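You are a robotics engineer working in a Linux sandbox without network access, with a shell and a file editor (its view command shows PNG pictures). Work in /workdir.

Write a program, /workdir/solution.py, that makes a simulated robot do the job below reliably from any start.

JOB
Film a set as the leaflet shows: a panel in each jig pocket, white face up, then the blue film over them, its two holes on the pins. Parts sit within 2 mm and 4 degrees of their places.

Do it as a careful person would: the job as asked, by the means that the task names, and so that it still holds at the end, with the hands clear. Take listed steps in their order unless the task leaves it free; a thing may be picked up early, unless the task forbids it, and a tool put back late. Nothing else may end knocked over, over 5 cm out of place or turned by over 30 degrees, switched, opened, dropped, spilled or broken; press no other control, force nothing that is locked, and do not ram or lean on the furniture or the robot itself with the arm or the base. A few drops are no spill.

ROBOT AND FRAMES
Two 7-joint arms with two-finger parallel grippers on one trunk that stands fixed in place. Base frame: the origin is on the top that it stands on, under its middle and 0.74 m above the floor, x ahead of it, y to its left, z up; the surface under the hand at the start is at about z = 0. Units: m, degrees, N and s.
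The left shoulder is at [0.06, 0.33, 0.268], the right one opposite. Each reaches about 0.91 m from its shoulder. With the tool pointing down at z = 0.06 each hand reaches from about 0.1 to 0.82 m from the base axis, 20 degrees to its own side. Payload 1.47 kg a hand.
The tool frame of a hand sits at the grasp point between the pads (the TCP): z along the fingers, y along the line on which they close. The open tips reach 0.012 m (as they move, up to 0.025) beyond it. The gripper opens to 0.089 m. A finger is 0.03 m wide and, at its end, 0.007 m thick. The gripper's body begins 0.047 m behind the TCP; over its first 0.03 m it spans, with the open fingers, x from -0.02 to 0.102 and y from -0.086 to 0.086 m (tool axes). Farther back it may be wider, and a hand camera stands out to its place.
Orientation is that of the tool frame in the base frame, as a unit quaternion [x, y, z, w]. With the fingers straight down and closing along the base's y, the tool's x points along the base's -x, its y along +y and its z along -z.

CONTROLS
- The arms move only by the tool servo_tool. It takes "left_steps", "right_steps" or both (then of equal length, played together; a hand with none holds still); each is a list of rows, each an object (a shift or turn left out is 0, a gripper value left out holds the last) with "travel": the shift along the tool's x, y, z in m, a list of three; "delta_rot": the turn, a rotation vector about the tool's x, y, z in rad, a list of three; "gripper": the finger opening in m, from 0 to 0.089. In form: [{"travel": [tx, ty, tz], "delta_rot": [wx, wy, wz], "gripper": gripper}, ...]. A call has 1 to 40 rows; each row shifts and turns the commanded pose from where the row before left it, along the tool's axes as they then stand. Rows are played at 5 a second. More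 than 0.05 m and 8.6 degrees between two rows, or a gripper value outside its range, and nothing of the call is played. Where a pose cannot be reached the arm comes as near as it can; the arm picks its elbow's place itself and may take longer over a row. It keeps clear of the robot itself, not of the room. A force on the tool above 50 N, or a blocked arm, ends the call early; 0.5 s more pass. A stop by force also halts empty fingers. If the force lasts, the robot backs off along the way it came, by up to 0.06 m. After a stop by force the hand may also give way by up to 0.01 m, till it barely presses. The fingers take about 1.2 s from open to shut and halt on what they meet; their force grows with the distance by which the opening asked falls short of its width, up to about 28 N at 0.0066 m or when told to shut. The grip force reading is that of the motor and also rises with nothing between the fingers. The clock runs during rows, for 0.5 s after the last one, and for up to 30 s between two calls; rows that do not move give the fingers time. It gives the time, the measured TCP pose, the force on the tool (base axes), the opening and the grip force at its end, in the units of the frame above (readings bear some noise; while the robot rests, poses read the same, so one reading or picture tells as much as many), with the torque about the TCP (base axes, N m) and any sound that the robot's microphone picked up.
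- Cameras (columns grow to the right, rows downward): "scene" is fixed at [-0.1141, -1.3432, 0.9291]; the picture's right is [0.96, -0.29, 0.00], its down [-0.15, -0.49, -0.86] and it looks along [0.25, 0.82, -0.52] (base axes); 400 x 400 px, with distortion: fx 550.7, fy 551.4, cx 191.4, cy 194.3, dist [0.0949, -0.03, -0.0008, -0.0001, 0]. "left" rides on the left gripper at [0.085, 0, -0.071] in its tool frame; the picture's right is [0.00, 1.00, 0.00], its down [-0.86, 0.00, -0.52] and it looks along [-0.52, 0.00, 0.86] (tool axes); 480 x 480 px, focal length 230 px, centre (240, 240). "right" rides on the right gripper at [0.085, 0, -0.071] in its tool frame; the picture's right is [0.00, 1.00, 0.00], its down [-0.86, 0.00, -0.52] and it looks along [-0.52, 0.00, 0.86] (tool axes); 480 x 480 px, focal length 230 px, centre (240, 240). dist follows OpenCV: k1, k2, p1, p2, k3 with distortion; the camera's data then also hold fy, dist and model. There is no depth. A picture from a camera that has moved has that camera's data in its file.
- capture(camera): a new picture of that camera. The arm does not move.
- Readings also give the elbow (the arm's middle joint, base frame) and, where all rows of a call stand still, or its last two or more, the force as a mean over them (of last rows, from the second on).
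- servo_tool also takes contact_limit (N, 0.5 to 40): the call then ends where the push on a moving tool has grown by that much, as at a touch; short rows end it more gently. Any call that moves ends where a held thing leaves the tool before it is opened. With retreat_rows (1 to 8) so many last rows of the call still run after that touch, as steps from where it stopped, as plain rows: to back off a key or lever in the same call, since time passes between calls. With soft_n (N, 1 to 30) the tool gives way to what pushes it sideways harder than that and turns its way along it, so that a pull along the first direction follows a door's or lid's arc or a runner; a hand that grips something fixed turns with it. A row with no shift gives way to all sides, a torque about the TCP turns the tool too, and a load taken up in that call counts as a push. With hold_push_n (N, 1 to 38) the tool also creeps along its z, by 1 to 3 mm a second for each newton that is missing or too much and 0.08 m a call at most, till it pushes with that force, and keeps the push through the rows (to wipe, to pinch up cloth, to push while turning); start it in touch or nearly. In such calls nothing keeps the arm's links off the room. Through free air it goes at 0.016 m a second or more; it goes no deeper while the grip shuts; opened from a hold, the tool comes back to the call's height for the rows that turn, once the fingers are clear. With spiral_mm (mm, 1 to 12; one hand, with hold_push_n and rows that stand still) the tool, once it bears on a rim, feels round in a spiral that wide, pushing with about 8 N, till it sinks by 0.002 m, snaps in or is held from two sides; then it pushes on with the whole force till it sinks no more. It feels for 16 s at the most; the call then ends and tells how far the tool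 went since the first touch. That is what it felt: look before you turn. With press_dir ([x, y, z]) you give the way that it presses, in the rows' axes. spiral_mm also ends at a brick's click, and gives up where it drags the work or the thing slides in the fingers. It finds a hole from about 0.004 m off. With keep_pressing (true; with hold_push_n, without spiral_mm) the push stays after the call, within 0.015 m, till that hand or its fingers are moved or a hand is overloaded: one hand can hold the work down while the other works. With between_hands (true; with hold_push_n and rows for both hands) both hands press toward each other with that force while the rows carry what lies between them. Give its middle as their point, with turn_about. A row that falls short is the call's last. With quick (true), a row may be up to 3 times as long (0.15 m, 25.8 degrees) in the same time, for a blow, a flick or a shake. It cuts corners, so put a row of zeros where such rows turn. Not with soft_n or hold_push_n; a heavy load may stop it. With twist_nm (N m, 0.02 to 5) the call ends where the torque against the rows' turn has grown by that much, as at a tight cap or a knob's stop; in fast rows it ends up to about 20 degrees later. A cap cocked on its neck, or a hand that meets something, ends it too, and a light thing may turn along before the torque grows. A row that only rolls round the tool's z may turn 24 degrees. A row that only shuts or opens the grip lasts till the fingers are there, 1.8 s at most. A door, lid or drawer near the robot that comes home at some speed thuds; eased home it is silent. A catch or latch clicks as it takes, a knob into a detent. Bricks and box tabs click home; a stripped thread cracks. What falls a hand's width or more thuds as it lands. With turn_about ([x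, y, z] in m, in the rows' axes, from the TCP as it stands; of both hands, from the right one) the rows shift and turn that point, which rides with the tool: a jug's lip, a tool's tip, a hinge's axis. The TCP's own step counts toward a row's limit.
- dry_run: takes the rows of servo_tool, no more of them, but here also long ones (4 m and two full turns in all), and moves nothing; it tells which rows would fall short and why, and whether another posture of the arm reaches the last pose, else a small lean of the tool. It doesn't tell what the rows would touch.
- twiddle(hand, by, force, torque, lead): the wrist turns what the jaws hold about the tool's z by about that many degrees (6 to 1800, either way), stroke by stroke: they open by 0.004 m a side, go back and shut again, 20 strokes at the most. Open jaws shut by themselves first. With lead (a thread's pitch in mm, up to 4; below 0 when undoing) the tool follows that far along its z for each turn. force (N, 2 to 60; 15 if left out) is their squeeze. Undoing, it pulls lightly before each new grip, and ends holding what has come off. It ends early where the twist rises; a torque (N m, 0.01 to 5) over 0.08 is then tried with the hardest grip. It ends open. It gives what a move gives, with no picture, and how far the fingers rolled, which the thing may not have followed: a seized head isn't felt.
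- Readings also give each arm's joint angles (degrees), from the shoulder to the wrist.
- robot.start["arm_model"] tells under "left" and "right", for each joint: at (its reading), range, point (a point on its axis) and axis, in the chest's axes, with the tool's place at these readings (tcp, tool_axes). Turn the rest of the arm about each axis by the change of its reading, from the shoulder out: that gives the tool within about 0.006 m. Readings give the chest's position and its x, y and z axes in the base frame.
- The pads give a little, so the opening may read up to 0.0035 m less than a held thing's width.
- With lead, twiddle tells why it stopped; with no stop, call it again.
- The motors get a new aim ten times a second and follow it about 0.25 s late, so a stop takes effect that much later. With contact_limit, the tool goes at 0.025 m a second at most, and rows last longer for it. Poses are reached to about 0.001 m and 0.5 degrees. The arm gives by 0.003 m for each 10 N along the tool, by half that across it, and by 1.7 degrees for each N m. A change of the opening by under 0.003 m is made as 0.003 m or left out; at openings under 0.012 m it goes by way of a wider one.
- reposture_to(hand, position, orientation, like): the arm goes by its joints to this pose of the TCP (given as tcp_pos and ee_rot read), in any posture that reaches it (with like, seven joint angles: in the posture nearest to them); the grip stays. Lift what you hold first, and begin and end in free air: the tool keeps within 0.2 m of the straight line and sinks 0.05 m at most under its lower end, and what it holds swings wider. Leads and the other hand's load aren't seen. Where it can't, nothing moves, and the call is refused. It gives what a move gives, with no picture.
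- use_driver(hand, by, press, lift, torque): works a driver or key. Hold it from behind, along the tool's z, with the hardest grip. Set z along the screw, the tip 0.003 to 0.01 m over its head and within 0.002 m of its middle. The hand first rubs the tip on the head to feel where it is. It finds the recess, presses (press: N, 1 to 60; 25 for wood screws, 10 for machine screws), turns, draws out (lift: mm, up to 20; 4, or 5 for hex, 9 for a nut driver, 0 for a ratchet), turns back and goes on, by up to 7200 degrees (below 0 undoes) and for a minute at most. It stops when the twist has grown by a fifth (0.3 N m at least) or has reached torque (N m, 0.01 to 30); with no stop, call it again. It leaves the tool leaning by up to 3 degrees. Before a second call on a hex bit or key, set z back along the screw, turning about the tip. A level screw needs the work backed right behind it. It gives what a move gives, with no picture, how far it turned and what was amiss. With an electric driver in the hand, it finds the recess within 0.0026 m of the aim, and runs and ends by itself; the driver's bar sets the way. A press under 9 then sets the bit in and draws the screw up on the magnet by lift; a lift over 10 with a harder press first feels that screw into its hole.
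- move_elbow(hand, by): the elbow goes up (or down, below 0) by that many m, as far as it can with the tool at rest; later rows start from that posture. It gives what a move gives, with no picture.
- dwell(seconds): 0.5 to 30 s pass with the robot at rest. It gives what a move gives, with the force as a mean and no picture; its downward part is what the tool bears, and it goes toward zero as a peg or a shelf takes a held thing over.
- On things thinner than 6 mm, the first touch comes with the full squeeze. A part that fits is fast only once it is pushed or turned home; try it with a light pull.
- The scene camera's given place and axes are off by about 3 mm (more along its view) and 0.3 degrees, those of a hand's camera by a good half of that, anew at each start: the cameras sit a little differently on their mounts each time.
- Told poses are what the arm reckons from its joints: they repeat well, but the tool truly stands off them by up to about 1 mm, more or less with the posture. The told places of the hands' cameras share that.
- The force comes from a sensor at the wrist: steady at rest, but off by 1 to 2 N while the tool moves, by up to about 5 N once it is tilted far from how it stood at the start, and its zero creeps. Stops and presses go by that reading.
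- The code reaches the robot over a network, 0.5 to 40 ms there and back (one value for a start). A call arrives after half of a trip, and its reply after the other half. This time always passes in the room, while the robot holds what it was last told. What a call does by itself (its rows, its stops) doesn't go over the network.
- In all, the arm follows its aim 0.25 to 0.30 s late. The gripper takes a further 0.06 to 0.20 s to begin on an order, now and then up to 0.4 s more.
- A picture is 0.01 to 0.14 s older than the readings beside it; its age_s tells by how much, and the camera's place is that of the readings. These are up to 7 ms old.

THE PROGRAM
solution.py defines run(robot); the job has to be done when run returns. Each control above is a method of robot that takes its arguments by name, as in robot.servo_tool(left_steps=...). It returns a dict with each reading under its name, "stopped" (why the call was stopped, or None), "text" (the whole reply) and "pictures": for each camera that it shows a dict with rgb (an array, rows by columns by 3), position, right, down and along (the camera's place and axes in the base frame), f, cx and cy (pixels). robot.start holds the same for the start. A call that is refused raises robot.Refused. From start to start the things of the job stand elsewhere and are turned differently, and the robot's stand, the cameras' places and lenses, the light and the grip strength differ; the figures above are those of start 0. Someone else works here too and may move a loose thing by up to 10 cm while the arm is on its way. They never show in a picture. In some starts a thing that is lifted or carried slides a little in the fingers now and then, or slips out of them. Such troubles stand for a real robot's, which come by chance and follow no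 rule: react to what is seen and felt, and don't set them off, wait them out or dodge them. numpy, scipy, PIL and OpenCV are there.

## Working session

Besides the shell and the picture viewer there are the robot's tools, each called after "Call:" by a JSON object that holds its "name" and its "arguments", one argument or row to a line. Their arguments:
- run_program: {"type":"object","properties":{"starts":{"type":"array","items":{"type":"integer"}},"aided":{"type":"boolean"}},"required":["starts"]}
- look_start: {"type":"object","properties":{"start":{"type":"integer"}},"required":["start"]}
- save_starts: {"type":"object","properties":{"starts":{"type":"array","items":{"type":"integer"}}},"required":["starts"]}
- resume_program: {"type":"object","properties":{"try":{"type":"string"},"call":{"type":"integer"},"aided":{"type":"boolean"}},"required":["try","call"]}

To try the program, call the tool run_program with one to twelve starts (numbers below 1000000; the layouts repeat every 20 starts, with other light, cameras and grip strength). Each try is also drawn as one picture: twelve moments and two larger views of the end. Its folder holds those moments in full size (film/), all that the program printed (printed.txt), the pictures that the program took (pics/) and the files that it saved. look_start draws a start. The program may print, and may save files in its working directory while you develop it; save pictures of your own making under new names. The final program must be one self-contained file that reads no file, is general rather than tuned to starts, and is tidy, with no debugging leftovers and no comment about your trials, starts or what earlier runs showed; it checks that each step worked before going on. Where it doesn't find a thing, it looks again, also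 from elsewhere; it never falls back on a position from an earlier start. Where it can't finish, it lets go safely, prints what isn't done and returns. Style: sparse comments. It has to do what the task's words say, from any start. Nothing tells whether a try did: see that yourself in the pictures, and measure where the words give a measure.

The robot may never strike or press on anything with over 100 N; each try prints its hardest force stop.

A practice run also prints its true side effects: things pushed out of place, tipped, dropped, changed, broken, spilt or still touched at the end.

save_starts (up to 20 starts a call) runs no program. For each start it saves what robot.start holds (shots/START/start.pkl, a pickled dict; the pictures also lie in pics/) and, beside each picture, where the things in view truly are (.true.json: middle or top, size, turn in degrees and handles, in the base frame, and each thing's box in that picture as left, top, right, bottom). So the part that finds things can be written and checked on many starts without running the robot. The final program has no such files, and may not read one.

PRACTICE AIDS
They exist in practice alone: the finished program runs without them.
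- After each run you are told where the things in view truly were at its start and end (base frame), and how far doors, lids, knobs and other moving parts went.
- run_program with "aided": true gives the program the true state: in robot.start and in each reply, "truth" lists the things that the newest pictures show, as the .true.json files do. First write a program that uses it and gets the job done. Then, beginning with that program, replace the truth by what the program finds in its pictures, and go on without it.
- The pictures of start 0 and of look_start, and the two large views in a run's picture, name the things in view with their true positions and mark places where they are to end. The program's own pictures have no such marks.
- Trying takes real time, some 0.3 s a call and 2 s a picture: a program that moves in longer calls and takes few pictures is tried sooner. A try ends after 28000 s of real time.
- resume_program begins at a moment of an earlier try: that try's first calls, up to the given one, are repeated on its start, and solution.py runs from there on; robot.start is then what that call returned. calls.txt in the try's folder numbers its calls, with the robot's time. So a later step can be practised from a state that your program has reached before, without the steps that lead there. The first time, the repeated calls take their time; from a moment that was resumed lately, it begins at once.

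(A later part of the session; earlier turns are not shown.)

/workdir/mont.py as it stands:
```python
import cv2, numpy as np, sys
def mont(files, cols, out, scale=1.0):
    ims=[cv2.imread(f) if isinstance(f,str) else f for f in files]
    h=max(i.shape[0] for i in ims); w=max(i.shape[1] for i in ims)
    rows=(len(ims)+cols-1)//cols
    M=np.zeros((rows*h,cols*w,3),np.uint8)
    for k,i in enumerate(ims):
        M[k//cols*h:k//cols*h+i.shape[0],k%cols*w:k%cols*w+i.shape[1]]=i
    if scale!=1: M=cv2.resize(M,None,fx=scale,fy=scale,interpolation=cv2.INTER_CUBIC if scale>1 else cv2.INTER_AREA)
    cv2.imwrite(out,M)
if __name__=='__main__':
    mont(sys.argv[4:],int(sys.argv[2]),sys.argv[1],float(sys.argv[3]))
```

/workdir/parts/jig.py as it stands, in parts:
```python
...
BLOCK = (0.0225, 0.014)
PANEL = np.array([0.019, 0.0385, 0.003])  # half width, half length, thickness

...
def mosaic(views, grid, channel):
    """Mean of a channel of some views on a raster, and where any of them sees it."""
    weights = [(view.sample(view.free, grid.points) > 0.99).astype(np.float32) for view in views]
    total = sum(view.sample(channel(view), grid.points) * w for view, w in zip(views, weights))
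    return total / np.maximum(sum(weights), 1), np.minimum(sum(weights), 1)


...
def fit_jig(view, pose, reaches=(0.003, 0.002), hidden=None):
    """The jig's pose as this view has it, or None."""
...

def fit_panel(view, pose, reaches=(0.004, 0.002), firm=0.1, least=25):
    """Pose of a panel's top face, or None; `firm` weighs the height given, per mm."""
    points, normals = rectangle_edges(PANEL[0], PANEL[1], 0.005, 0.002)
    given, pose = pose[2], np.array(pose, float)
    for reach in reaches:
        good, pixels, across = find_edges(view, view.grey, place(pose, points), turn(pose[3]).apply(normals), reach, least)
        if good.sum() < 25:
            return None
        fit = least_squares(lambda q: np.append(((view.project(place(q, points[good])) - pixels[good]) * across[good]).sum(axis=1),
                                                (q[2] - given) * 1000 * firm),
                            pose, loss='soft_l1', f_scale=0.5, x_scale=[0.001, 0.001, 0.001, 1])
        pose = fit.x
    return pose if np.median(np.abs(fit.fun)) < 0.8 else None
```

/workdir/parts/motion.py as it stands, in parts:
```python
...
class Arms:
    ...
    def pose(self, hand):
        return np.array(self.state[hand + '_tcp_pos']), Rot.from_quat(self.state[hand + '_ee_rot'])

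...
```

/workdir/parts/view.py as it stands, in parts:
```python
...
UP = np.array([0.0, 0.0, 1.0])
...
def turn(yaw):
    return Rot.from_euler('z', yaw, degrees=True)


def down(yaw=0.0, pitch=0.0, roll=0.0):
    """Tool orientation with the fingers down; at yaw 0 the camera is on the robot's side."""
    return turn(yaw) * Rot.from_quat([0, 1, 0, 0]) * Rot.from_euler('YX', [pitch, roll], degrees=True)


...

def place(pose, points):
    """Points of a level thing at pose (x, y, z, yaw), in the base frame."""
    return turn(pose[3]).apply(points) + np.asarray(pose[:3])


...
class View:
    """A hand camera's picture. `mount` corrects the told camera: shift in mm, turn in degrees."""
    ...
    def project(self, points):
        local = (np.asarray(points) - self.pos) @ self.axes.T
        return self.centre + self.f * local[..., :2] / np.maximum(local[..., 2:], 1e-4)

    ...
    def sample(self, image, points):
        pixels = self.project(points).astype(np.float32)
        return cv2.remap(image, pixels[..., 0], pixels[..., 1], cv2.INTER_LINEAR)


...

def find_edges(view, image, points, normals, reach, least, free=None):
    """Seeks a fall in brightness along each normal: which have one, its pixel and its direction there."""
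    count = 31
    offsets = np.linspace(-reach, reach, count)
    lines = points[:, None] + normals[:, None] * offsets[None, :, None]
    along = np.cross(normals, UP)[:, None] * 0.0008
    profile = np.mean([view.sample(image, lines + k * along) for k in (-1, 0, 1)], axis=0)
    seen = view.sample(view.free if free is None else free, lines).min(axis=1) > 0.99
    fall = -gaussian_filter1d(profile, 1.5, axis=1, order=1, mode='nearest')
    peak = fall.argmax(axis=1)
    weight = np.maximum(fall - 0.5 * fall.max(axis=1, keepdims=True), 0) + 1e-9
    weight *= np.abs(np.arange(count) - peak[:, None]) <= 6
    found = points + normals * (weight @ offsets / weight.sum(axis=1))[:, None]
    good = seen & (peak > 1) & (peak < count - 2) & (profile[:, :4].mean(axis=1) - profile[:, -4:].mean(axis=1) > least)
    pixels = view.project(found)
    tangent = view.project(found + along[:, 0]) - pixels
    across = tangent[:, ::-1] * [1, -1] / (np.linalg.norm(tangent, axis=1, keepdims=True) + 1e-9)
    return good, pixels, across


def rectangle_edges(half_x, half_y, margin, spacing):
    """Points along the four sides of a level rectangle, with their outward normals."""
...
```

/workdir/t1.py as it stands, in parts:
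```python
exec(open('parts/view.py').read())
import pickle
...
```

Call:
{"name": "run_program", "arguments": {
  "starts": [6],
  "aided": true
}}

```text
start 6: the program ran to its end; ended at 367 s after 340 calls; force stops 0; side effects: none; picture: runs/009_start6/film.png
truly, at the start (base frame, m): framed light panel middle [0.411, 0.292, 0.014], turned -91.0 degrees; framed light panel middle [0.417, 0.199, 0.014], turned -90.0 degrees; framed light panel middle [0.347, 0.299, 0.014], turned -87.0 degrees; framed light panel middle [0.357, 0.198, 0.014], turned -92.0 degrees; framed light panel middle [0.274, 0.298, 0.014], turned -91.0 degrees; framed light panel middle [0.282, 0.197, 0.014], turned -90.0 degrees; blue tabbed film middle [0.522, -0.535, 0.013], turned -73.0 degrees; filming leaflet middle [0.584, -0.137, 0.133], turned -89.0 degrees
truly, at the end (base frame, m): framed light panel middle [0.411, 0.292, 0.014], turned -91.0 degrees; framed light panel middle [0.417, 0.199, 0.014], turned -90.0 degrees; framed light panel middle [0.347, 0.299, 0.014], turned -87.0 degrees; framed light panel middle [0.21, 0.1, 0.002], turned -90.0 degrees; framed light panel middle [0.274, 0.298, 0.014], turned -91.0 degrees; framed light panel middle [0.282, 0.197, 0.014], turned -90.0 degrees; blue tabbed film middle [0.522, -0.535, 0.013], turned -73.0 degrees; filming leaflet middle [0.584, -0.137, 0.133], turned -89.0 degrees
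([0.35, 0.027, 0.043], -90.0, 0, [0.042, 0.045])
drop 0 0 2
 put [ 0.11 -0.03  2.58]
 lies ([0.35, 0.027, 0.014], -90.0, 0, [0.012, 0.015])
  [view] v005_left_run
 down [0.8  1.07 0.48] [ 0.8 -1.2  0.7]
 grip 0.038 18.2 [ 1.1 -0.9  0.8]
 up 0.038 18.1 None ([0.35, 0.027, 0.044], -90.0, 0, [0.043, 0.046])
drop 1 -1 -1
 put [0.2  0.17 2.48]
 lies ([0.351, 0.024, 0.016], -91.0, 0, [0.014, 0.017])
  [view] v006_left_run
 down [0.3  0.67 0.78] [ 1.1 -0.9  1.1]
 grip 0.038 18.2 [ 1.  -0.9  1.1]
 up 0.038 18.3 None ([0.351, 0.024, 0.046], -91.0, 0, [0.045, 0.048])
 put [0.   0.07 3.28]
 lies ([0.21, 0.099, 0.002], -90.0, 0, [0.0, 0.003])
table 20 0 0.034
 down [ 0.   -0.63  0.78] [ 1.1 -0.8  2.3]
 grip 0.038 18.4 [0.4 0.  7. ]
 up 0.038 18.2 None ([0.21, 0.1, 0.03], -90.0, 0, [0.029, 0.032])
  [view] v007_left_run
 put [-0.5   0.27 -0.32]
 lies ([0.21, 0.101, 0.002], -90.0, 0, [0.0, 0.003])
table 10 0 0.034
 down [ 0.1  -0.86  1.01] [0.4 1.  4.7]
 grip 0.038 15.9 [ 1.2 -0.8  4.2]
 up 0.038 15.8 None ([0.21, 0.101, 0.031], -90.0, 0, [0.029, 0.032])
  [view] v008_left_run
 put [-0.2   0.14 -0.39]
 lies ([0.21, 0.101, 0.002], -90.0, 0, [0.0, 0.003])
table 0 0 0.034
 down [0.1  0.1  0.74] [ 0.3 -0.5  0.6]
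 grip 0.038 18.5 [ 1.5 -1.   2.9]
 up 0.038 18.3 None ([0.209, 0.101, 0.03], -90.0, 0, [0.029, 0.032])
  [view] v009_left_run
 put [ 0.2  -0.4  -0.26]
 lies ([0.21, 0.1, 0.002], -90.0, 0, [0.0, 0.003])
table 0 0.001 0.034
 down [ 0.1  -0.3   0.54] [-0.9  1.2  3.6]
 grip 0.038 16.1 [0.7 1.3 6. ]
 up 0.038 16.5 None ([0.21, 0.1, 0.031], -90.0, 0, [0.029, 0.032])
  [view] v010_left_run
 put [ 0.2   0.1  -0.16]
 lies ([0.21, 0.1, 0.002], -90.0, 0, [0.0, 0.003])
table 20 0.001 0.034
 down [-0.5   0.57  0.78] [1.  0.3 5.7]
 grip 0.038 17.9 [-2.   1.2 13.1]
 up 0.038 18.6 None ([0.21, 0.1, 0.031], -89.0, 0, [0.03, 0.033])
  [view] v011_left_run
 put [ 0.3  -0.13 -0.42]
 lies ([0.21, 0.1, 0.002], -89.0, 0, [0.0, 0.003])
table 0 0.002 0.036
 down [ 1.4  -0.6  -0.16] [0.6 1.6 6.5]
 grip 0.038 15.4 [ 1.4  2.6 11.6]
 up 0.038 15.6 None ([0.212, 0.1, 0.03], -89.0, 0, [0.028, 0.031])
  [view] v012_left_run
 put [ 0.2   0.1  -0.26]
 lies ([0.21, 0.1, 0.002], -90.0, 0, [0.0, 0.003])
pin tip 0.02354380337792766 stopped in row 5 (left hand): the force on the tool changed by as much as was asked; the commanded pose now lies on the row's line, as far along as the tool got
  [view] v013_left_run
  [view] v014_left_run
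  [view] v015_left_run
  [view] v016_left_run
  [view] v017_left_run
```

```bash
cd /workdir && cat runs/009_start6/printed.txt | cut -c1-170
```

```text
 down [-0.01  0.07 -1.22] [ 0.9 -1.3  0.9]
 grip 0.038 17.9 [ 0.8 -1.   1.9]
 up 0.038 18.0 None ([0.357, 0.198, 0.043], -92.0, 0, [0.041, 0.045])
drop 1 0 0
 put [-0.2   0.37 -0.42]
 lies ([0.35, 0.027, 0.014], -90.0, 0, [0.012, 0.015])
  [view] v000_left_run
 down [-0.4   0.17 -1.42] [ 1.1 -1.3  0.7]
 grip 0.038 17.6 [ 0.9 -1.1  1.1]
 up 0.038 18.5 None ([0.349, 0.027, 0.043], -90.0, 0, [0.042, 0.045])
drop 1.5 0 0
 put [-0.6   0.07 -1.02]
 lies ([0.351, 0.026, 0.014], -90.0, 0, [0.012, 0.015])
  [view] v001_left_run
 down [0.9  1.07 0.98] [ 1.3 -0.9  1. ]
 grip 0.038 18.1 [0.1 0.1 4.8]
 up 0.038 17.7 None ([0.352, 0.027, 0.044], -90.0, 0, [0.042, 0.045])
drop 2 0 0
 put [0.2  0.57 3.38]
 lies ([0.352, 0.026, 0.015], -90.0, 4, [0.012, 0.017])
  [view] v002_left_run
 down [ 0.4   0.17 -0.22] [ 1.2 -0.7  0.8]
 grip 0.038 18.1 [ 1.3 -0.6  0.6]
 up 0.038 18.3 None ([0.352, 0.026, 0.044], -90.0, 4, [0.042, 0.047])
drop 0 1.5 0
 put [ 0.2  -0.43  2.18]
 lies ([0.35, 0.026, 0.014], -90.0, 0, [0.012, 0.015])
  [view] v003_left_run
 down [-0.3   0.97  0.78] [ 1.2 -0.9  0.7]
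 grip 0.038 17.7 [ 1.2 -0.8  1.3]
 up 0.038 18.3 None ([0.349, 0.027, 0.044], -90.0, 0, [0.042, 0.045])
drop 0 2.5 0
 put [ 0.1  -0.03  2.38]
 lies ([0.35, 0.026, 0.014], -90.0, 0, [0.012, 0.015])
  [view] v004_left_run
 down [-0.6   1.27  0.38] [ 1.2 -0.7  0.9]
 grip 0.038 18.4 [ 1.2 -0.9  0.7]
 up 0.038 18.8 None ([0.35, 0.027, 0.043], -90.0, 0, [0.042, 0.045])
drop 0 0 2
 put [ 0.11 -0.03  2.58]
 lies ([0.35, 0.027, 0.014], -90.0, 0, [0.012, 0.015])
  [view] v005_left_run
 down [0.8  1.07 0.48] [ 0.8 -1.2  0.7]
 grip 0.038 18.2 [ 1.1 -0.9  0.8]
 up 0.038 18.1 None ([0.35, 0.027, 0.044], -90.0, 0, [0.043, 0.046])
drop 1 -1 -1
 put [0.2  0.17 2.48]
 lies ([0.351, 0.024, 0.016], -91.0, 0, [0.014, 0.017])
  [view] v006_left_run
 down [0.3  0.67 0.78] [ 1.1 -0.9  1.1]
 grip 0.038 18.2 [ 1.  -0.9  1.1]
 up 0.038 18.3 None ([0.351, 0.024, 0.046], -91.0, 0, [0.045, 0.048])
 put [0.   0.07 3.28]
 lies ([0.21, 0.099, 0.002], -90.0, 0, [0.0, 0.003])
table 20 0 0.034
 down [ 0.   -0.63  0.78] [ 1.1 -0.8  2.3]
 grip 0.038 18.4 [0.4 0.  7. ]
 up 0.038 18.2 None ([0.21, 0.1, 0.03], -90.0, 0, [0.029, 0.032])
  [view] v007_left_run
 put [-0.5   0.27 -0.32]
 lies ([0.21, 0.101, 0.002], -90.0, 0, [0.0, 0.003])
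table 10 0 0.034
 down [ 0.1  -0.86  1.01] [0.4 1.  4.7]
 grip 0.038 15.9 [ 1.2 -0.8  4.2]
 up 0.038 15.8 None ([0.21, 0.101, 0.031], -90.0, 0, [0.029, 0.032])
  [view] v008_left_run
 put [-0.2   0.14 -0.39]
 lies ([0.21, 0.101, 0.002], -90.0, 0, [0.0, 0.003])
table 0 0 0.034
 down [0.1  0.1  0.74] [ 0.3 -0.5  0.6]
 grip 0.038 18.5 [ 1.5 -1.   2.9]
 up 0.038 18.3 None ([0.209, 0.101, 0.03], -90.0, 0, [0.029, 0.032])
  [view] v009_left_run
 put [ 0.2  -0.4  -0.26]
 lies ([0.21, 0.1, 0.002], -90.0, 0, [0.0, 0.003])
table 0 0.001 0.034
 down [ 0.1  -0.3   0.54] [-0.9  1.2  3.6]
 grip 0.038 16.1 [0.7 1.3 6. ]
 up 0.038 16.5 None ([0.21, 0.1, 0.031], -90.0, 0, [0.029, 0.032])
  [view] v010_left_run
 put [ 0.2   0.1  -0.16]
 lies ([0.21, 0.1, 0.002], -90.0, 0, [0.0, 0.003])
table 20 0.001 0.034
 down [-0.5   0.57  0.78] [1.  0.3 5.7]
 grip 0.038 17.9 [-2.   1.2 13.1]
 up 0.038 18.6 None ([0.21, 0.1, 0.031], -89.0, 0, [0.03, 0.033])
  [view] v011_left_run
 put [ 0.3  -0.13 -0.42]
 lies ([0.21, 0.1, 0.002], -89.0, 0, [0.0, 0.003])
table 0 0.002 0.036
 down [ 1.4  -0.6  -0.16] [0.6 1.6 6.5]
 grip 0.038 15.4 [ 1.4  2.6 11.6]
 up 0.038 15.6 None ([0.212, 0.1, 0.03], -89.0, 0, [0.028, 0.031])
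  [view] v012_left_run
 put [ 0.2   0.1  -0.26]
 lies ([0.21, 0.1, 0.002], -90.0, 0, [0.0, 0.003])
pin tip 0.02354380337792766 stopped in row 5 (left hand): the force on the tool changed by as much as was asked; the commanded pose now lies on the row's line, as far alo
  [view] v013_left_run
  [view] v014_left_run
  [view] v015_left_run
  [view] v016_left_run
  [view] v017_left_run
```

```bash
cd /workdir && cat parts/{view,jig}.py > lib.py && python3 - <<'E'
from dev import *
from lib import *
import pickle
from scipy.optimize import least_squares
np.set_printoptions(suppress=True, precision=2, linewidth=200)
def V(run,n,m=np.zeros(6)):
    pic,w=pickle.load(open(glob.glob(f'runs/{run}/v{n:03d}*.pkl')[0],'rb')); return View(pic,w,m)
ims=[]
for n in (13,14,15,16,17):
    v=V('009_start6',n)
    J=fit_jig(v,[0.354,-0.018,0.001,0],(0.003,0.002))
    print(n,None if J is None else J*[1000,1000,1000,1])
    if J is None: J=np.array([0.354,-0.018,0.001,0])
    P=place(J,[[-0.056,0.097,z] for z in (0.006,0.015,0.0235)])
    uv=v.project(P); c=uv[1].round().astype(int)
    im=cv2.getRectSubPix(v.rgb[:,:,::-1].copy(),(80,80),(float(c[0]),float(c[1])))
    im=cv2.resize(im,None,fx=7,fy=7,interpolation=cv2.INTER_CUBIC)
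    for p in uv:
        q=((p-c+39.5+0.5)*7).round().astype(int); cv2.circle(im,tuple(q),2,(0,0,255),-1)
    ims.append(im)
ims.append(V('009_start6',13).rgb[:,:,::-1])
mont(ims,3,'v/a.png')
E
```

```text
13 [353.83 -17.78   0.68  -0.03]
14 [353.51 -17.85   0.8   -0.02]
15 [353.61 -17.83   0.51  -0.08]
16 [353.76 -18.24   0.32  -0.04]
17 None
```

View /workdir/v/a.png

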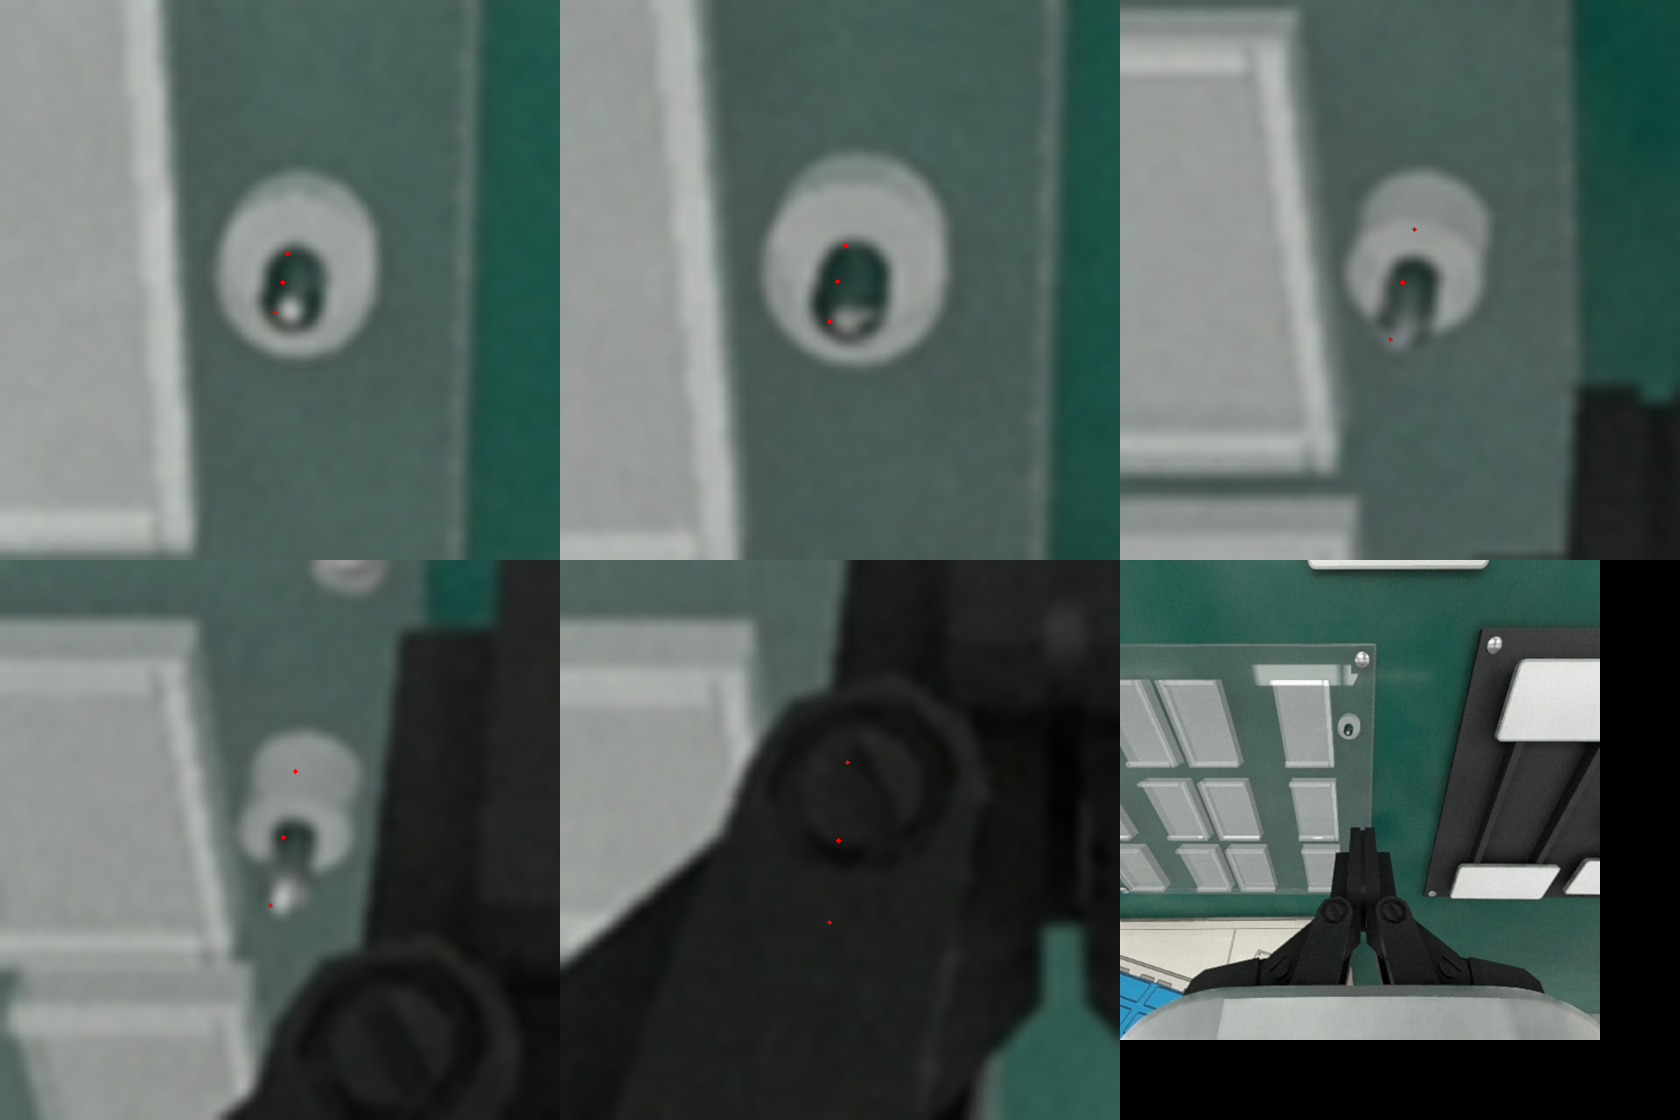

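```bash
cd /workdir && cat >> dev.py <<'E'
from lib import *
np.set_printoptions(suppress=True, precision=2, linewidth=200)
def V(run,n,m=np.zeros(6)):
    d=glob.glob(f'runs/{run:03d}_*')[0] if isinstance(run,int) else 'runs/'+run
    pic,w=pickle.load(open(glob.glob(f'{d}/v{n:03d}*.pkl')[0],'rb')); return View(pic,w,m)
def mm(p): return None if p is None else np.array(p) * ([1000, 1000, 1000, 1,1,1][:len(p)])
E
python3 - <<'E'
from dev import *
ims=[]
for r,n in ((8,6),(8,9),(8,10),(8,11),(8,28),(9,2),(9,6),(9,7)):
    v=V(r,n)
    im=v.rgb[205:385,190:300,::-1]
    ims.append(cv2.resize(im,None,fx=4.3,fy=4.3,interpolation=cv2.INTER_CUBIC))
mont(ims,4,'v/a.png')
for r,n,row in ((8,9,250),(8,10,250),(8,11,250),(8,28,245)):
    print(V(r,n).grey[row-2:row+3,196:216].mean(0).round(), V(r,n).grey[row-2:row+3,268:288].mean(0).round())
for r,n in ((8,9),(8,10),(8,11),(8,28)):
    print(V(r,n).grey[220:240,225:235].mean(1).round(), V(r,n).grey[335:372,225:235].mean(1).round())
E
```

```text
[ 47.  45.  43.  43.  44.  44.  41.  39.  35.  83. 151. 181. 215. 219. 214. 214. 214. 212. 212. 210.] [201. 202. 203. 203. 202. 201. 203. 201. 181. 156. 120.  68.  54.  58.  59.  58.  59.  58.  58.  59.]
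[ 64.  64.  62.  63.  60.  61.  60.  59.  71. 109. 135. 156. 188. 193. 191. 192. 194. 191. 190. 189.] [180. 181. 183. 181. 182. 181. 182. 182. 163. 148. 142.  98.  67.  65.  64.  64.  66.  63.  62.  61.]
[ 67.  65.  63.  63.  95. 145. 168. 172. 173. 168. 141. 153. 188. 195. 195. 196. 195. 194. 191. 192.] [188. 188. 188. 190. 189. 190. 192. 189. 169. 149. 146. 151. 163. 162. 150. 114.  73.  65.  67.  66.]
[ 69.  69.  67.  67.  67.  65.  70. 113. 160. 173. 175. 178. 174. 149. 147. 173. 206. 212. 210. 209.] [202. 204. 197. 162. 157. 152. 154. 170. 171. 140.  85.  66.  68.  68.  68.  70.  69.  70.  69.  70.]
[ 51.  51.  51.  50.  49.  48.  47.  45.  43.  41.  41.  78. 128. 148. 169. 192. 196. 193. 194. 192.] [162. 161. 161. 161. 161. 162. 162. 163. 163. 165. 164. 162. 162. 164. 164. 163. 164. 165. 166. 166. 167. 166. 166. 167. 167. 170. 170. 144. 102.  47.  22.  26.  27.  26.  26.  24.  24.]
[ 66.  68. 109. 157. 164. 162. 160. 145. 135. 138. 138. 128. 117. 132. 154. 172. 176. 175. 175. 174.] [144. 141. 141. 141. 140. 141. 142. 142. 141. 143. 145. 146. 145. 144. 146. 148. 148. 148. 149. 150. 150. 151. 152. 152. 152. 155. 153. 129. 105.  86.  78.  77.  76.  76.  69.  49.  40.]
[ 69.  68.  67.  75. 121. 174. 174. 170. 167. 151. 140. 132. 121. 137. 160. 180. 184. 183. 181. 180.] [148. 146. 145. 144. 144. 144. 144. 146. 145. 147. 148. 146. 148. 148. 147. 148. 149. 151. 153. 154. 153. 154. 155. 156. 156. 159. 156. 134. 120.  87.  74.  76.  77.  76.  77.  77.  77.]
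[ 83. 126. 176. 181. 178. 172. 150. 113. 151. 173. 198. 203. 202. 202. 201. 200. 199. 198. 199. 199.] [170. 172. 173. 174. 175. 178. 174. 151. 150. 161. 159. 140. 131.  98.  75.  75.  75.  76.  77.  76.  74.  74.  75.  74.  74.  76.  77.  85.  88.  85.  81.  80.  81.  76.  52.  42.  43.]
```

View /workdir/v/a.png

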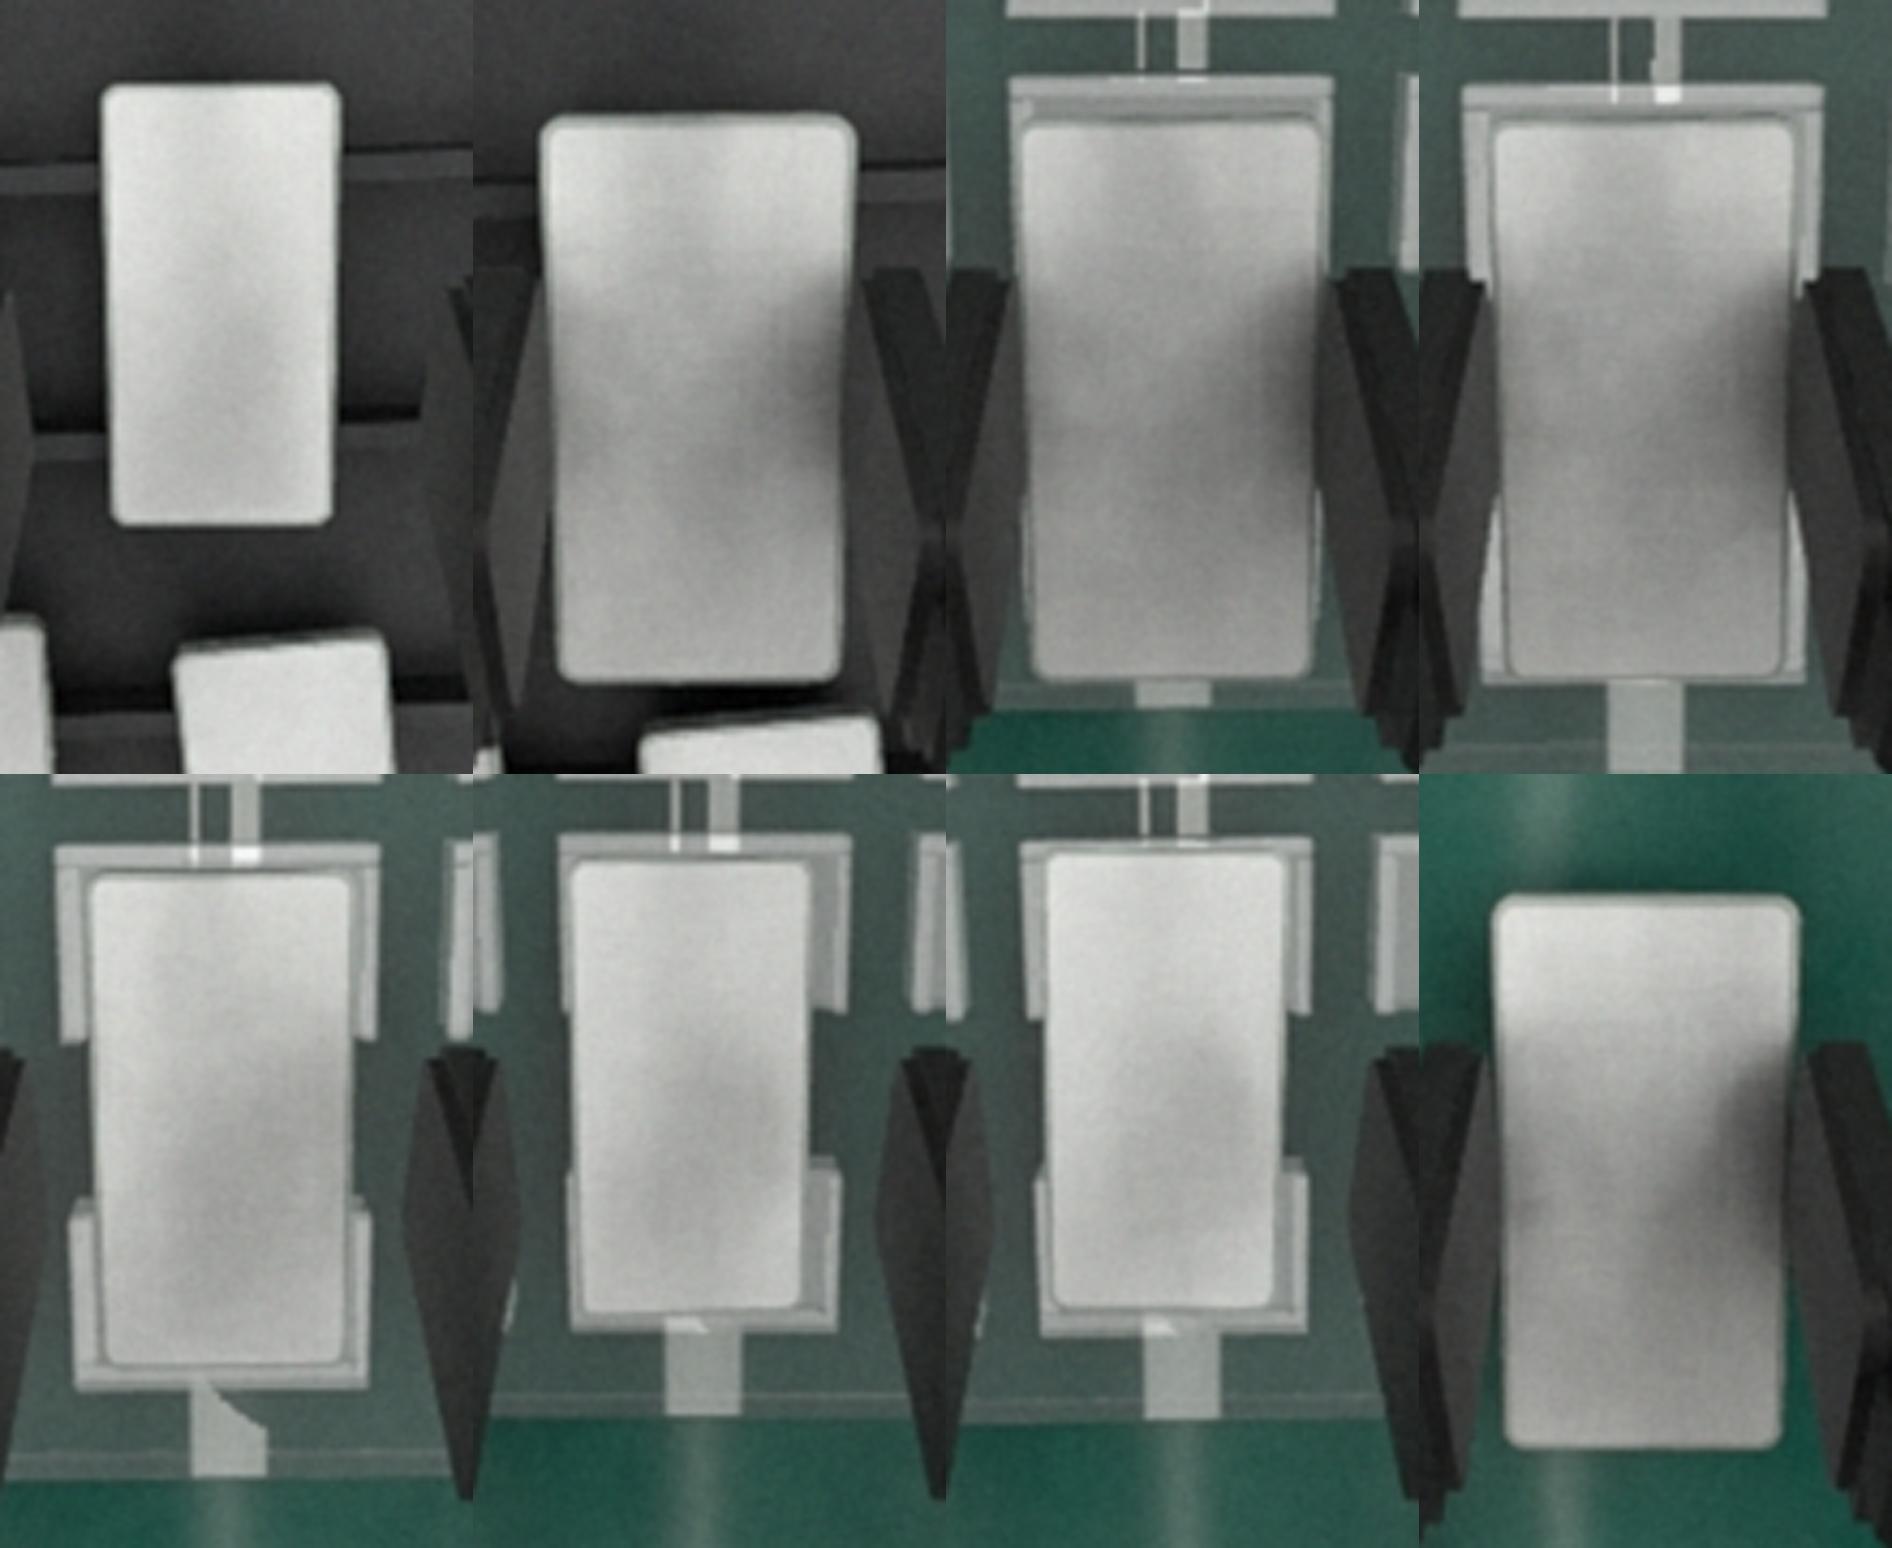

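```bash
cd /workdir && python3 - <<'E'
import re
s=open('parts/view.py').read()
s=s.replace('''def place(pose, points):
    """Points of a level thing at pose (x, y, z, yaw), in the base frame."""
    return turn(pose[3]).apply(points) + np.asarray(pose[:3])
''','''def attitude(pose):
    """A pose is (x, y, z, yaw), with two tilts after that if the thing isn't level."""
    return Rot.from_euler('ZYX', [*pose[3:], 0, 0][:3], degrees=True)


def place(pose, points):
    return attitude(pose).apply(points) + np.asarray(pose[:3])


def pose_of(position, rot):
    return np.concatenate([position, rot.as_euler('ZYX', degrees=True)])
''')
open('parts/view.py','w').write(s)
s=open('parts/jig.py').read()
s=s[:s.index('def fit_panel')]
s+='''def face_edges(view, points, normals, along, reach):
    """The first step down in brightness on the way out over a panel's rim."""
    step, lag = np.linalg.norm(points.mean(axis=0) - view.pos) / view.f / 3, 10
    offsets = np.arange(-reach - lag * step, reach, step)
    lines = points[:, None] + normals[:, None] * offsets[None, :, None]
    profile = np.mean([view.sample(view.grey, lines + k * 3 * step * along[:, None]) for k in (-1, 0, 1)], axis=0) + 1
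    margin = profile[:, lag:] / profile[:, :-lag] - 0.89
    first, rows = (margin < 0).argmax(axis=1), np.arange(len(points))
    before, after = margin[rows, first - 1], margin[rows, first]
    found = points + normals * (offsets[lag + first] + step * after / np.maximum(before - after, 1e-6))[:, None]
    good = (first > 0) & (view.sample(view.rgb_free, found[:, None])[:, 0] > 0.99)
    return good, *edge_pixels(view, found, along)


def fit_panel(view, pose, reaches=(0.007, 0.003, 0.0015), firm=0.15):
    """Pose of a panel's white face, or None; `firm` weighs the height given, per mm."""
    points, normals = rectangle_edges(*FACE, 0.004, 0.002)
    given = np.array([*pose, 0, 0][:6], float)
    q = np.append(given, 0.0)
    for reach in reaches:
        rot = attitude(q[:6])
        good, pixels, across = face_edges(view, place(q[:6], points), rot.apply(normals), rot.apply(np.cross(normals, UP)), reach)
        if good.sum() < 30:
            return None

        def misfit(q):
            error = view.project(place(q[:6], points[good] + normals[good] * q[6])) - pixels[good]
            return np.concatenate([(error * across[good]).sum(axis=1),
                                   [(q[2] - given[2]) * 1000 * firm, q[6] * 3000], (q[4:6] - given[4:]) * 0.1])

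        fit = least_squares(misfit, q, loss='soft_l1' if reach > 0.004 else 'cauchy', f_scale=0.5,
                            x_scale=[0.001, 0.001, 0.001, 1, 1, 1, 0.001])
        q = fit.x
    close = np.zeros(len(points), bool)
    close[good] = np.abs(fit.fun[:-4]) < 0.9
    sides = sorted(close[(normals == side).all(axis=1)].mean() for side in np.unique(normals, axis=0))
    middle = view.sample(view.grey, place(q[:6], np.outer(np.linspace(-0.033, 0.033, 12), [0, 1, 0]))[None])
    return q[:6] if sides[0] > 0.15 and sides[1] > 0.4 and middle.min() > 0.62 * middle.max() else None
'''
s=s.replace("PANEL = np.array([0.019, 0.0385, 0.003])  # half width, half length, thickness","PANEL_WIDTH, FACE = 0.038, (0.0177, 0.0372)")
s=s.replace("view.rgb_free","view.below_hand")
open('parts/jig.py','w').write(s)
s=open('parts/view.py').read()
s=s.replace('''    pixels = view.project(found)
    tangent = view.project(found + along[:, 0]) - pixels
    across = tangent[:, ::-1] * [1, -1] / (np.linalg.norm(tangent, axis=1, keepdims=True) + 1e-9)
    return good, pixels, across
''','''    return good, *edge_pixels(view, found, np.cross(normals, UP))
''')
s=s.replace('''def find_edges(''','''def edge_pixels(view, points, along):
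    """Pixels of points on edges, and the picture's direction across each edge."""
    pixels = view.project(points)
    tangent = view.project(points + along * 0.001) - pixels
    return pixels, tangent[:, ::-1] * [1, -1] / (np.linalg.norm(tangent, axis=1, keepdims=True) + 1e-9)


def find_edges(''')
open('parts/view.py','w').write(s)
s=open('parts/jig.py').read().replace("view.below_hand","view.free")
open('parts/jig.py','w').write(s)
E
cat parts/{view,jig}.py > lib.py; python3 - <<'E'
from dev import *
# mount of start 6 left from the jig fits
d=np.array([3.55,1.55,-1.8])   # error of fitted things at yaw 0, pitch 0..
vs=[V(8,n) for n in range(6)]
J0=np.array([0.35,-0.02,0,0])
F=[fit_jig(v,J0,(0.006,0.003,0.002)) for v in vs]
A=np.concatenate([np.hstack([np.eye(3)[:,:2],-v.axes.T]) for v in vs]); b=np.concatenate([f[:3] for f in F])
x,res,_,_=np.linalg.lstsq(A,b,rcond=None); print(x*1000,(A@x-b).reshape(-1,3)*1000)
m=np.append(x[2:]*1000,[0,0,0])
import time
for r,n,g in ((8,6,(.357,.198,.015,0)),(8,7,(.357,.198,.015,0)),(8,8,(.357,.198,.015,0)),(8,9,(.357,.198,.035,0)),(8,10,(.35,.0265,.035,0)),(8,11,(.35,.0265,.02,0)),(8,12,(.35,.0265,.015,0)),(8,27,(.35,.0265,.015,0)),(8,28,(.35,.0265,.015,0)),(9,0,(.35,.0265,.015,0)),(9,1,(.35,.0265,.015,0)),(9,2,(.35,.0265,.015,0)),(9,6,(.35,.0265,.015,0)),(9,7,(.21,.1,.03,0)),(9,7,(.213,.105,.02,4)),(8,28,(.35,-.0665,.015,0)),(8,28,(.406,-.0665,.015,0))):
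    v=V(r,n,m); t=time.time(); p=fit_panel(v,g); t=time.time()-t
    J=fit_jig(v,J0)
    print(r,n,mm(p),mm(J),round(t,2))
print(V(9,13).opening)
E
```

```text
[350.71 -19.47  -1.43  -3.85  -0.36] [[ 0.43 -0.12  0.1 ]
 [ 0.32  0.27  0.29]
 [-0.3   0.33 -0.65]
 [ 0.07 -0.5   0.55]
 [-0.21  0.11 -0.08]
 [-0.31 -0.1  -0.21]]
8 6 [357.39 197.7   15.58  -1.83   0.14   0.3 ] [350.28 -19.09  -0.92   0.03] 0.02
8 7 [357.28 197.48  15.75  -1.91  -0.03  -0.25] [349.99 -19.34  -0.64  -0.02] 0.01
8 8 None [349.98 -19.4   -0.68  -0.01] 0.01
8 9 None [349.93 -19.38  -0.75   0.01] 0.01
8 10 None [350.3  -19.52   0.08   0.04] 0.01
8 11 None [350.34 -19.63   0.1   -0.01] 0.01
8 12 None [350.44 -19.78   0.39   0.  ] 0.02
8 27 [350.05  25.77  15.81   0.07  -0.6    0.14] [350.51 -19.86  -0.05  -0.02] 0.02
8 28 [350.05  26.51  15.08   0.11   0.12   0.33] [350.54 -19.52  -0.     0.03] 0.01
9 0 [350.82  26.19  16.45  -0.04  -0.4   -0.53] [350.37 -19.46  -0.18  -0.01] 0.03
9 1 [350.96  26.07  16.09   0.01  -0.5    0.14] [350.51 -19.73   0.09  -0.03] 0.01
9 2 [352.73  26.12  16.45   0.08  -3.31   0.18] [350.66 -19.6    0.18  -0.03] 0.02
9 6 [351.35  23.96  18.37  -1.2    0.25   0.16] [350.45 -19.18  -0.02   0.  ] 0.02
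9 7 None [349.76 -19.54  -0.88  -0.03] 0.02
9 7 None [349.76 -19.54  -0.88  -0.03] 0.03
8 28 None [350.54 -19.52  -0.     0.03] 0.01
8 28 None [350.54 -19.52  -0.     0.03] 0.01
0.0
```

```bash
cd /workdir && python3 - <<'E'
s=open('parts/jig.py').read()
s=s.replace('''    good = (first > 0) & (view.sample(view.free, found[:, None])[:, 0] > 0.99)
    return good, *edge_pixels(view, found, along)''','''    return first > 0, *edge_pixels(view, found, along)''')
s=s.replace("view.project(place(q[:6], points[good] + normals[good] * q[6])) - pixels[good]","view.project(place(q[:6], points[good] + normals[good] * q[6])) - pixels[good]")
s=s.replace("    middle = view.sample(","    if DEBUG: print(np.round(sides,2), q[6]*1000)\n    middle = view.sample(")
s=s.replace("def face_edges","DEBUG = False\ndef face_edges")
open('parts/jig.py','w').write(s)
E
cat parts/{view,jig}.py > lib.py; cat > t3.py <<'E'
from dev import *
import lib; lib.DEBUG=True
J0=np.array([0.35,-0.02,0,0])
m=np.array([-1.43,-3.85,-0.36,0,0,0])
import time
for r,n,g in ((8,6,(.357,.198,.015,0)),(8,7,(.357,.198,.015,0)),(8,8,(.357,.198,.015,0)),(8,9,(.357,.198,.035,0)),(8,10,(.35,.0265,.035,0)),(8,11,(.35,.0265,.02,0)),(8,12,(.35,.0265,.015,0)),(8,27,(.35,.0265,.015,0)),(8,28,(.35,.0265,.015,0)),(9,0,(.35,.0265,.015,0)),(9,1,(.35,.0265,.015,0)),(9,2,(.35,.0265,.015,0)),(9,6,(.35,.0265,.015,0)),(9,7,(.21,.1,.03,0)),(9,7,(.213,.105,.02,4)),(8,28,(.35,-.0665,.015,0)),(8,28,(.406,-.0665,.015,0))):
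    v=V(r,n,m); p=fit_panel(v,g)
    print(r,n,mm(p), None if p is None else mm(pose_of(v.rot.inv().apply(p[:3]-v.tcp),down(90,20)*v.rot.inv()*attitude(p))))
E
python3 t3.py
```

```text
[1. 1. 1. 1.] 0.2171114293888352
8 6 [357.39 197.69  15.58  -1.83   0.14   0.3 ] [-19.57  -0.42  57.11   0.31   0.16   0.38]
[1. 1. 1. 1.] 0.057744344427453444
8 7 [357.29 197.48  15.75  -1.91  -0.03  -0.25] [-4.97 -0.52 20.36  0.29 -0.02 -0.22]
[0.74 0.97 1.   1.  ] 0.026709062418169203
8 8 [356.85 197.39  15.65  -2.    -0.31  -0.01] [-5.02 -0.11 20.44  0.21 -0.31  0.04]
[0.74 0.94 1.   1.  ] 0.009590197851640506
8 9 [356.59 197.57  35.01  -1.87  -0.41  -0.12] [-4.93 -0.12 20.31  0.28 -0.43 -0.09]
[0.68 1.   1.   1.  ] -0.023350258417789267
8 10 [350.46  24.99  34.95   0.06  -0.33  -0.14] [-4.86 -0.11 20.33  0.18 -0.41 -0.03]
[0.65 0.93 0.97 1.  ] -0.024649157726914537
8 11 [350.16  25.63  20.37   0.14  -0.41   0.06] [-4.96 -0.1  20.42  0.18 -0.44  0.13]
[0.65 1.   1.   1.  ] -0.003527103371760363
8 12 [350.12  25.59  16.8    0.08  -0.3    0.04] [-4.98 -0.1  20.45  0.15 -0.32  0.03]
[0.71 1.   1.   1.  ] 0.01243874607952883
8 27 [350.06  25.77  15.81   0.07  -0.6    0.13] [-6.75 -0.4  21.71  0.52 -0.44 -0.19]
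[1. 1. 1. 1.] 0.2283061466586025
8 28 [350.05  26.51  15.08   0.11   0.12   0.34] [-12.21  -0.29  38.64   0.53  -0.02   0.39]
[1. 1. 1. 1.] 0.05296494672198811
9 0 [350.83  26.19  16.45  -0.04  -0.4   -0.53] [-16.73   0.06  52.29   0.03  -0.62  -0.75]
[1. 1. 1. 1.] 0.10742258606306931
9 1 [350.96  26.07  16.08   0.01  -0.51   0.15] [-16.69   0.79  52.03  -0.09  -0.41  -0.04]
[1. 1. 1. 1.] 0.2634985138706282
9 2 [352.73  26.12  16.44   0.08  -3.32   0.18] [-16.87  -0.91  51.9    0.11  -3.13   0.21]
[1. 1. 1. 1.] 0.12666203301900433
9 6 [351.35  23.96  18.38  -1.2    0.25   0.16] [-14.67  -0.94  50.8   -0.27   0.2    0.24]
[0.62 1.   1.   1.  ] 0.03799155567890128
9 7 [210.2   99.41  32.35  -0.28  -0.4   -0.04] [-7.07 -0.02 22.55 -0.29 -0.56  0.02]
[0.15 1.   1.   1.  ] -0.06453371524393822
9 7 None None
8 28 None None
8 28 None None
```

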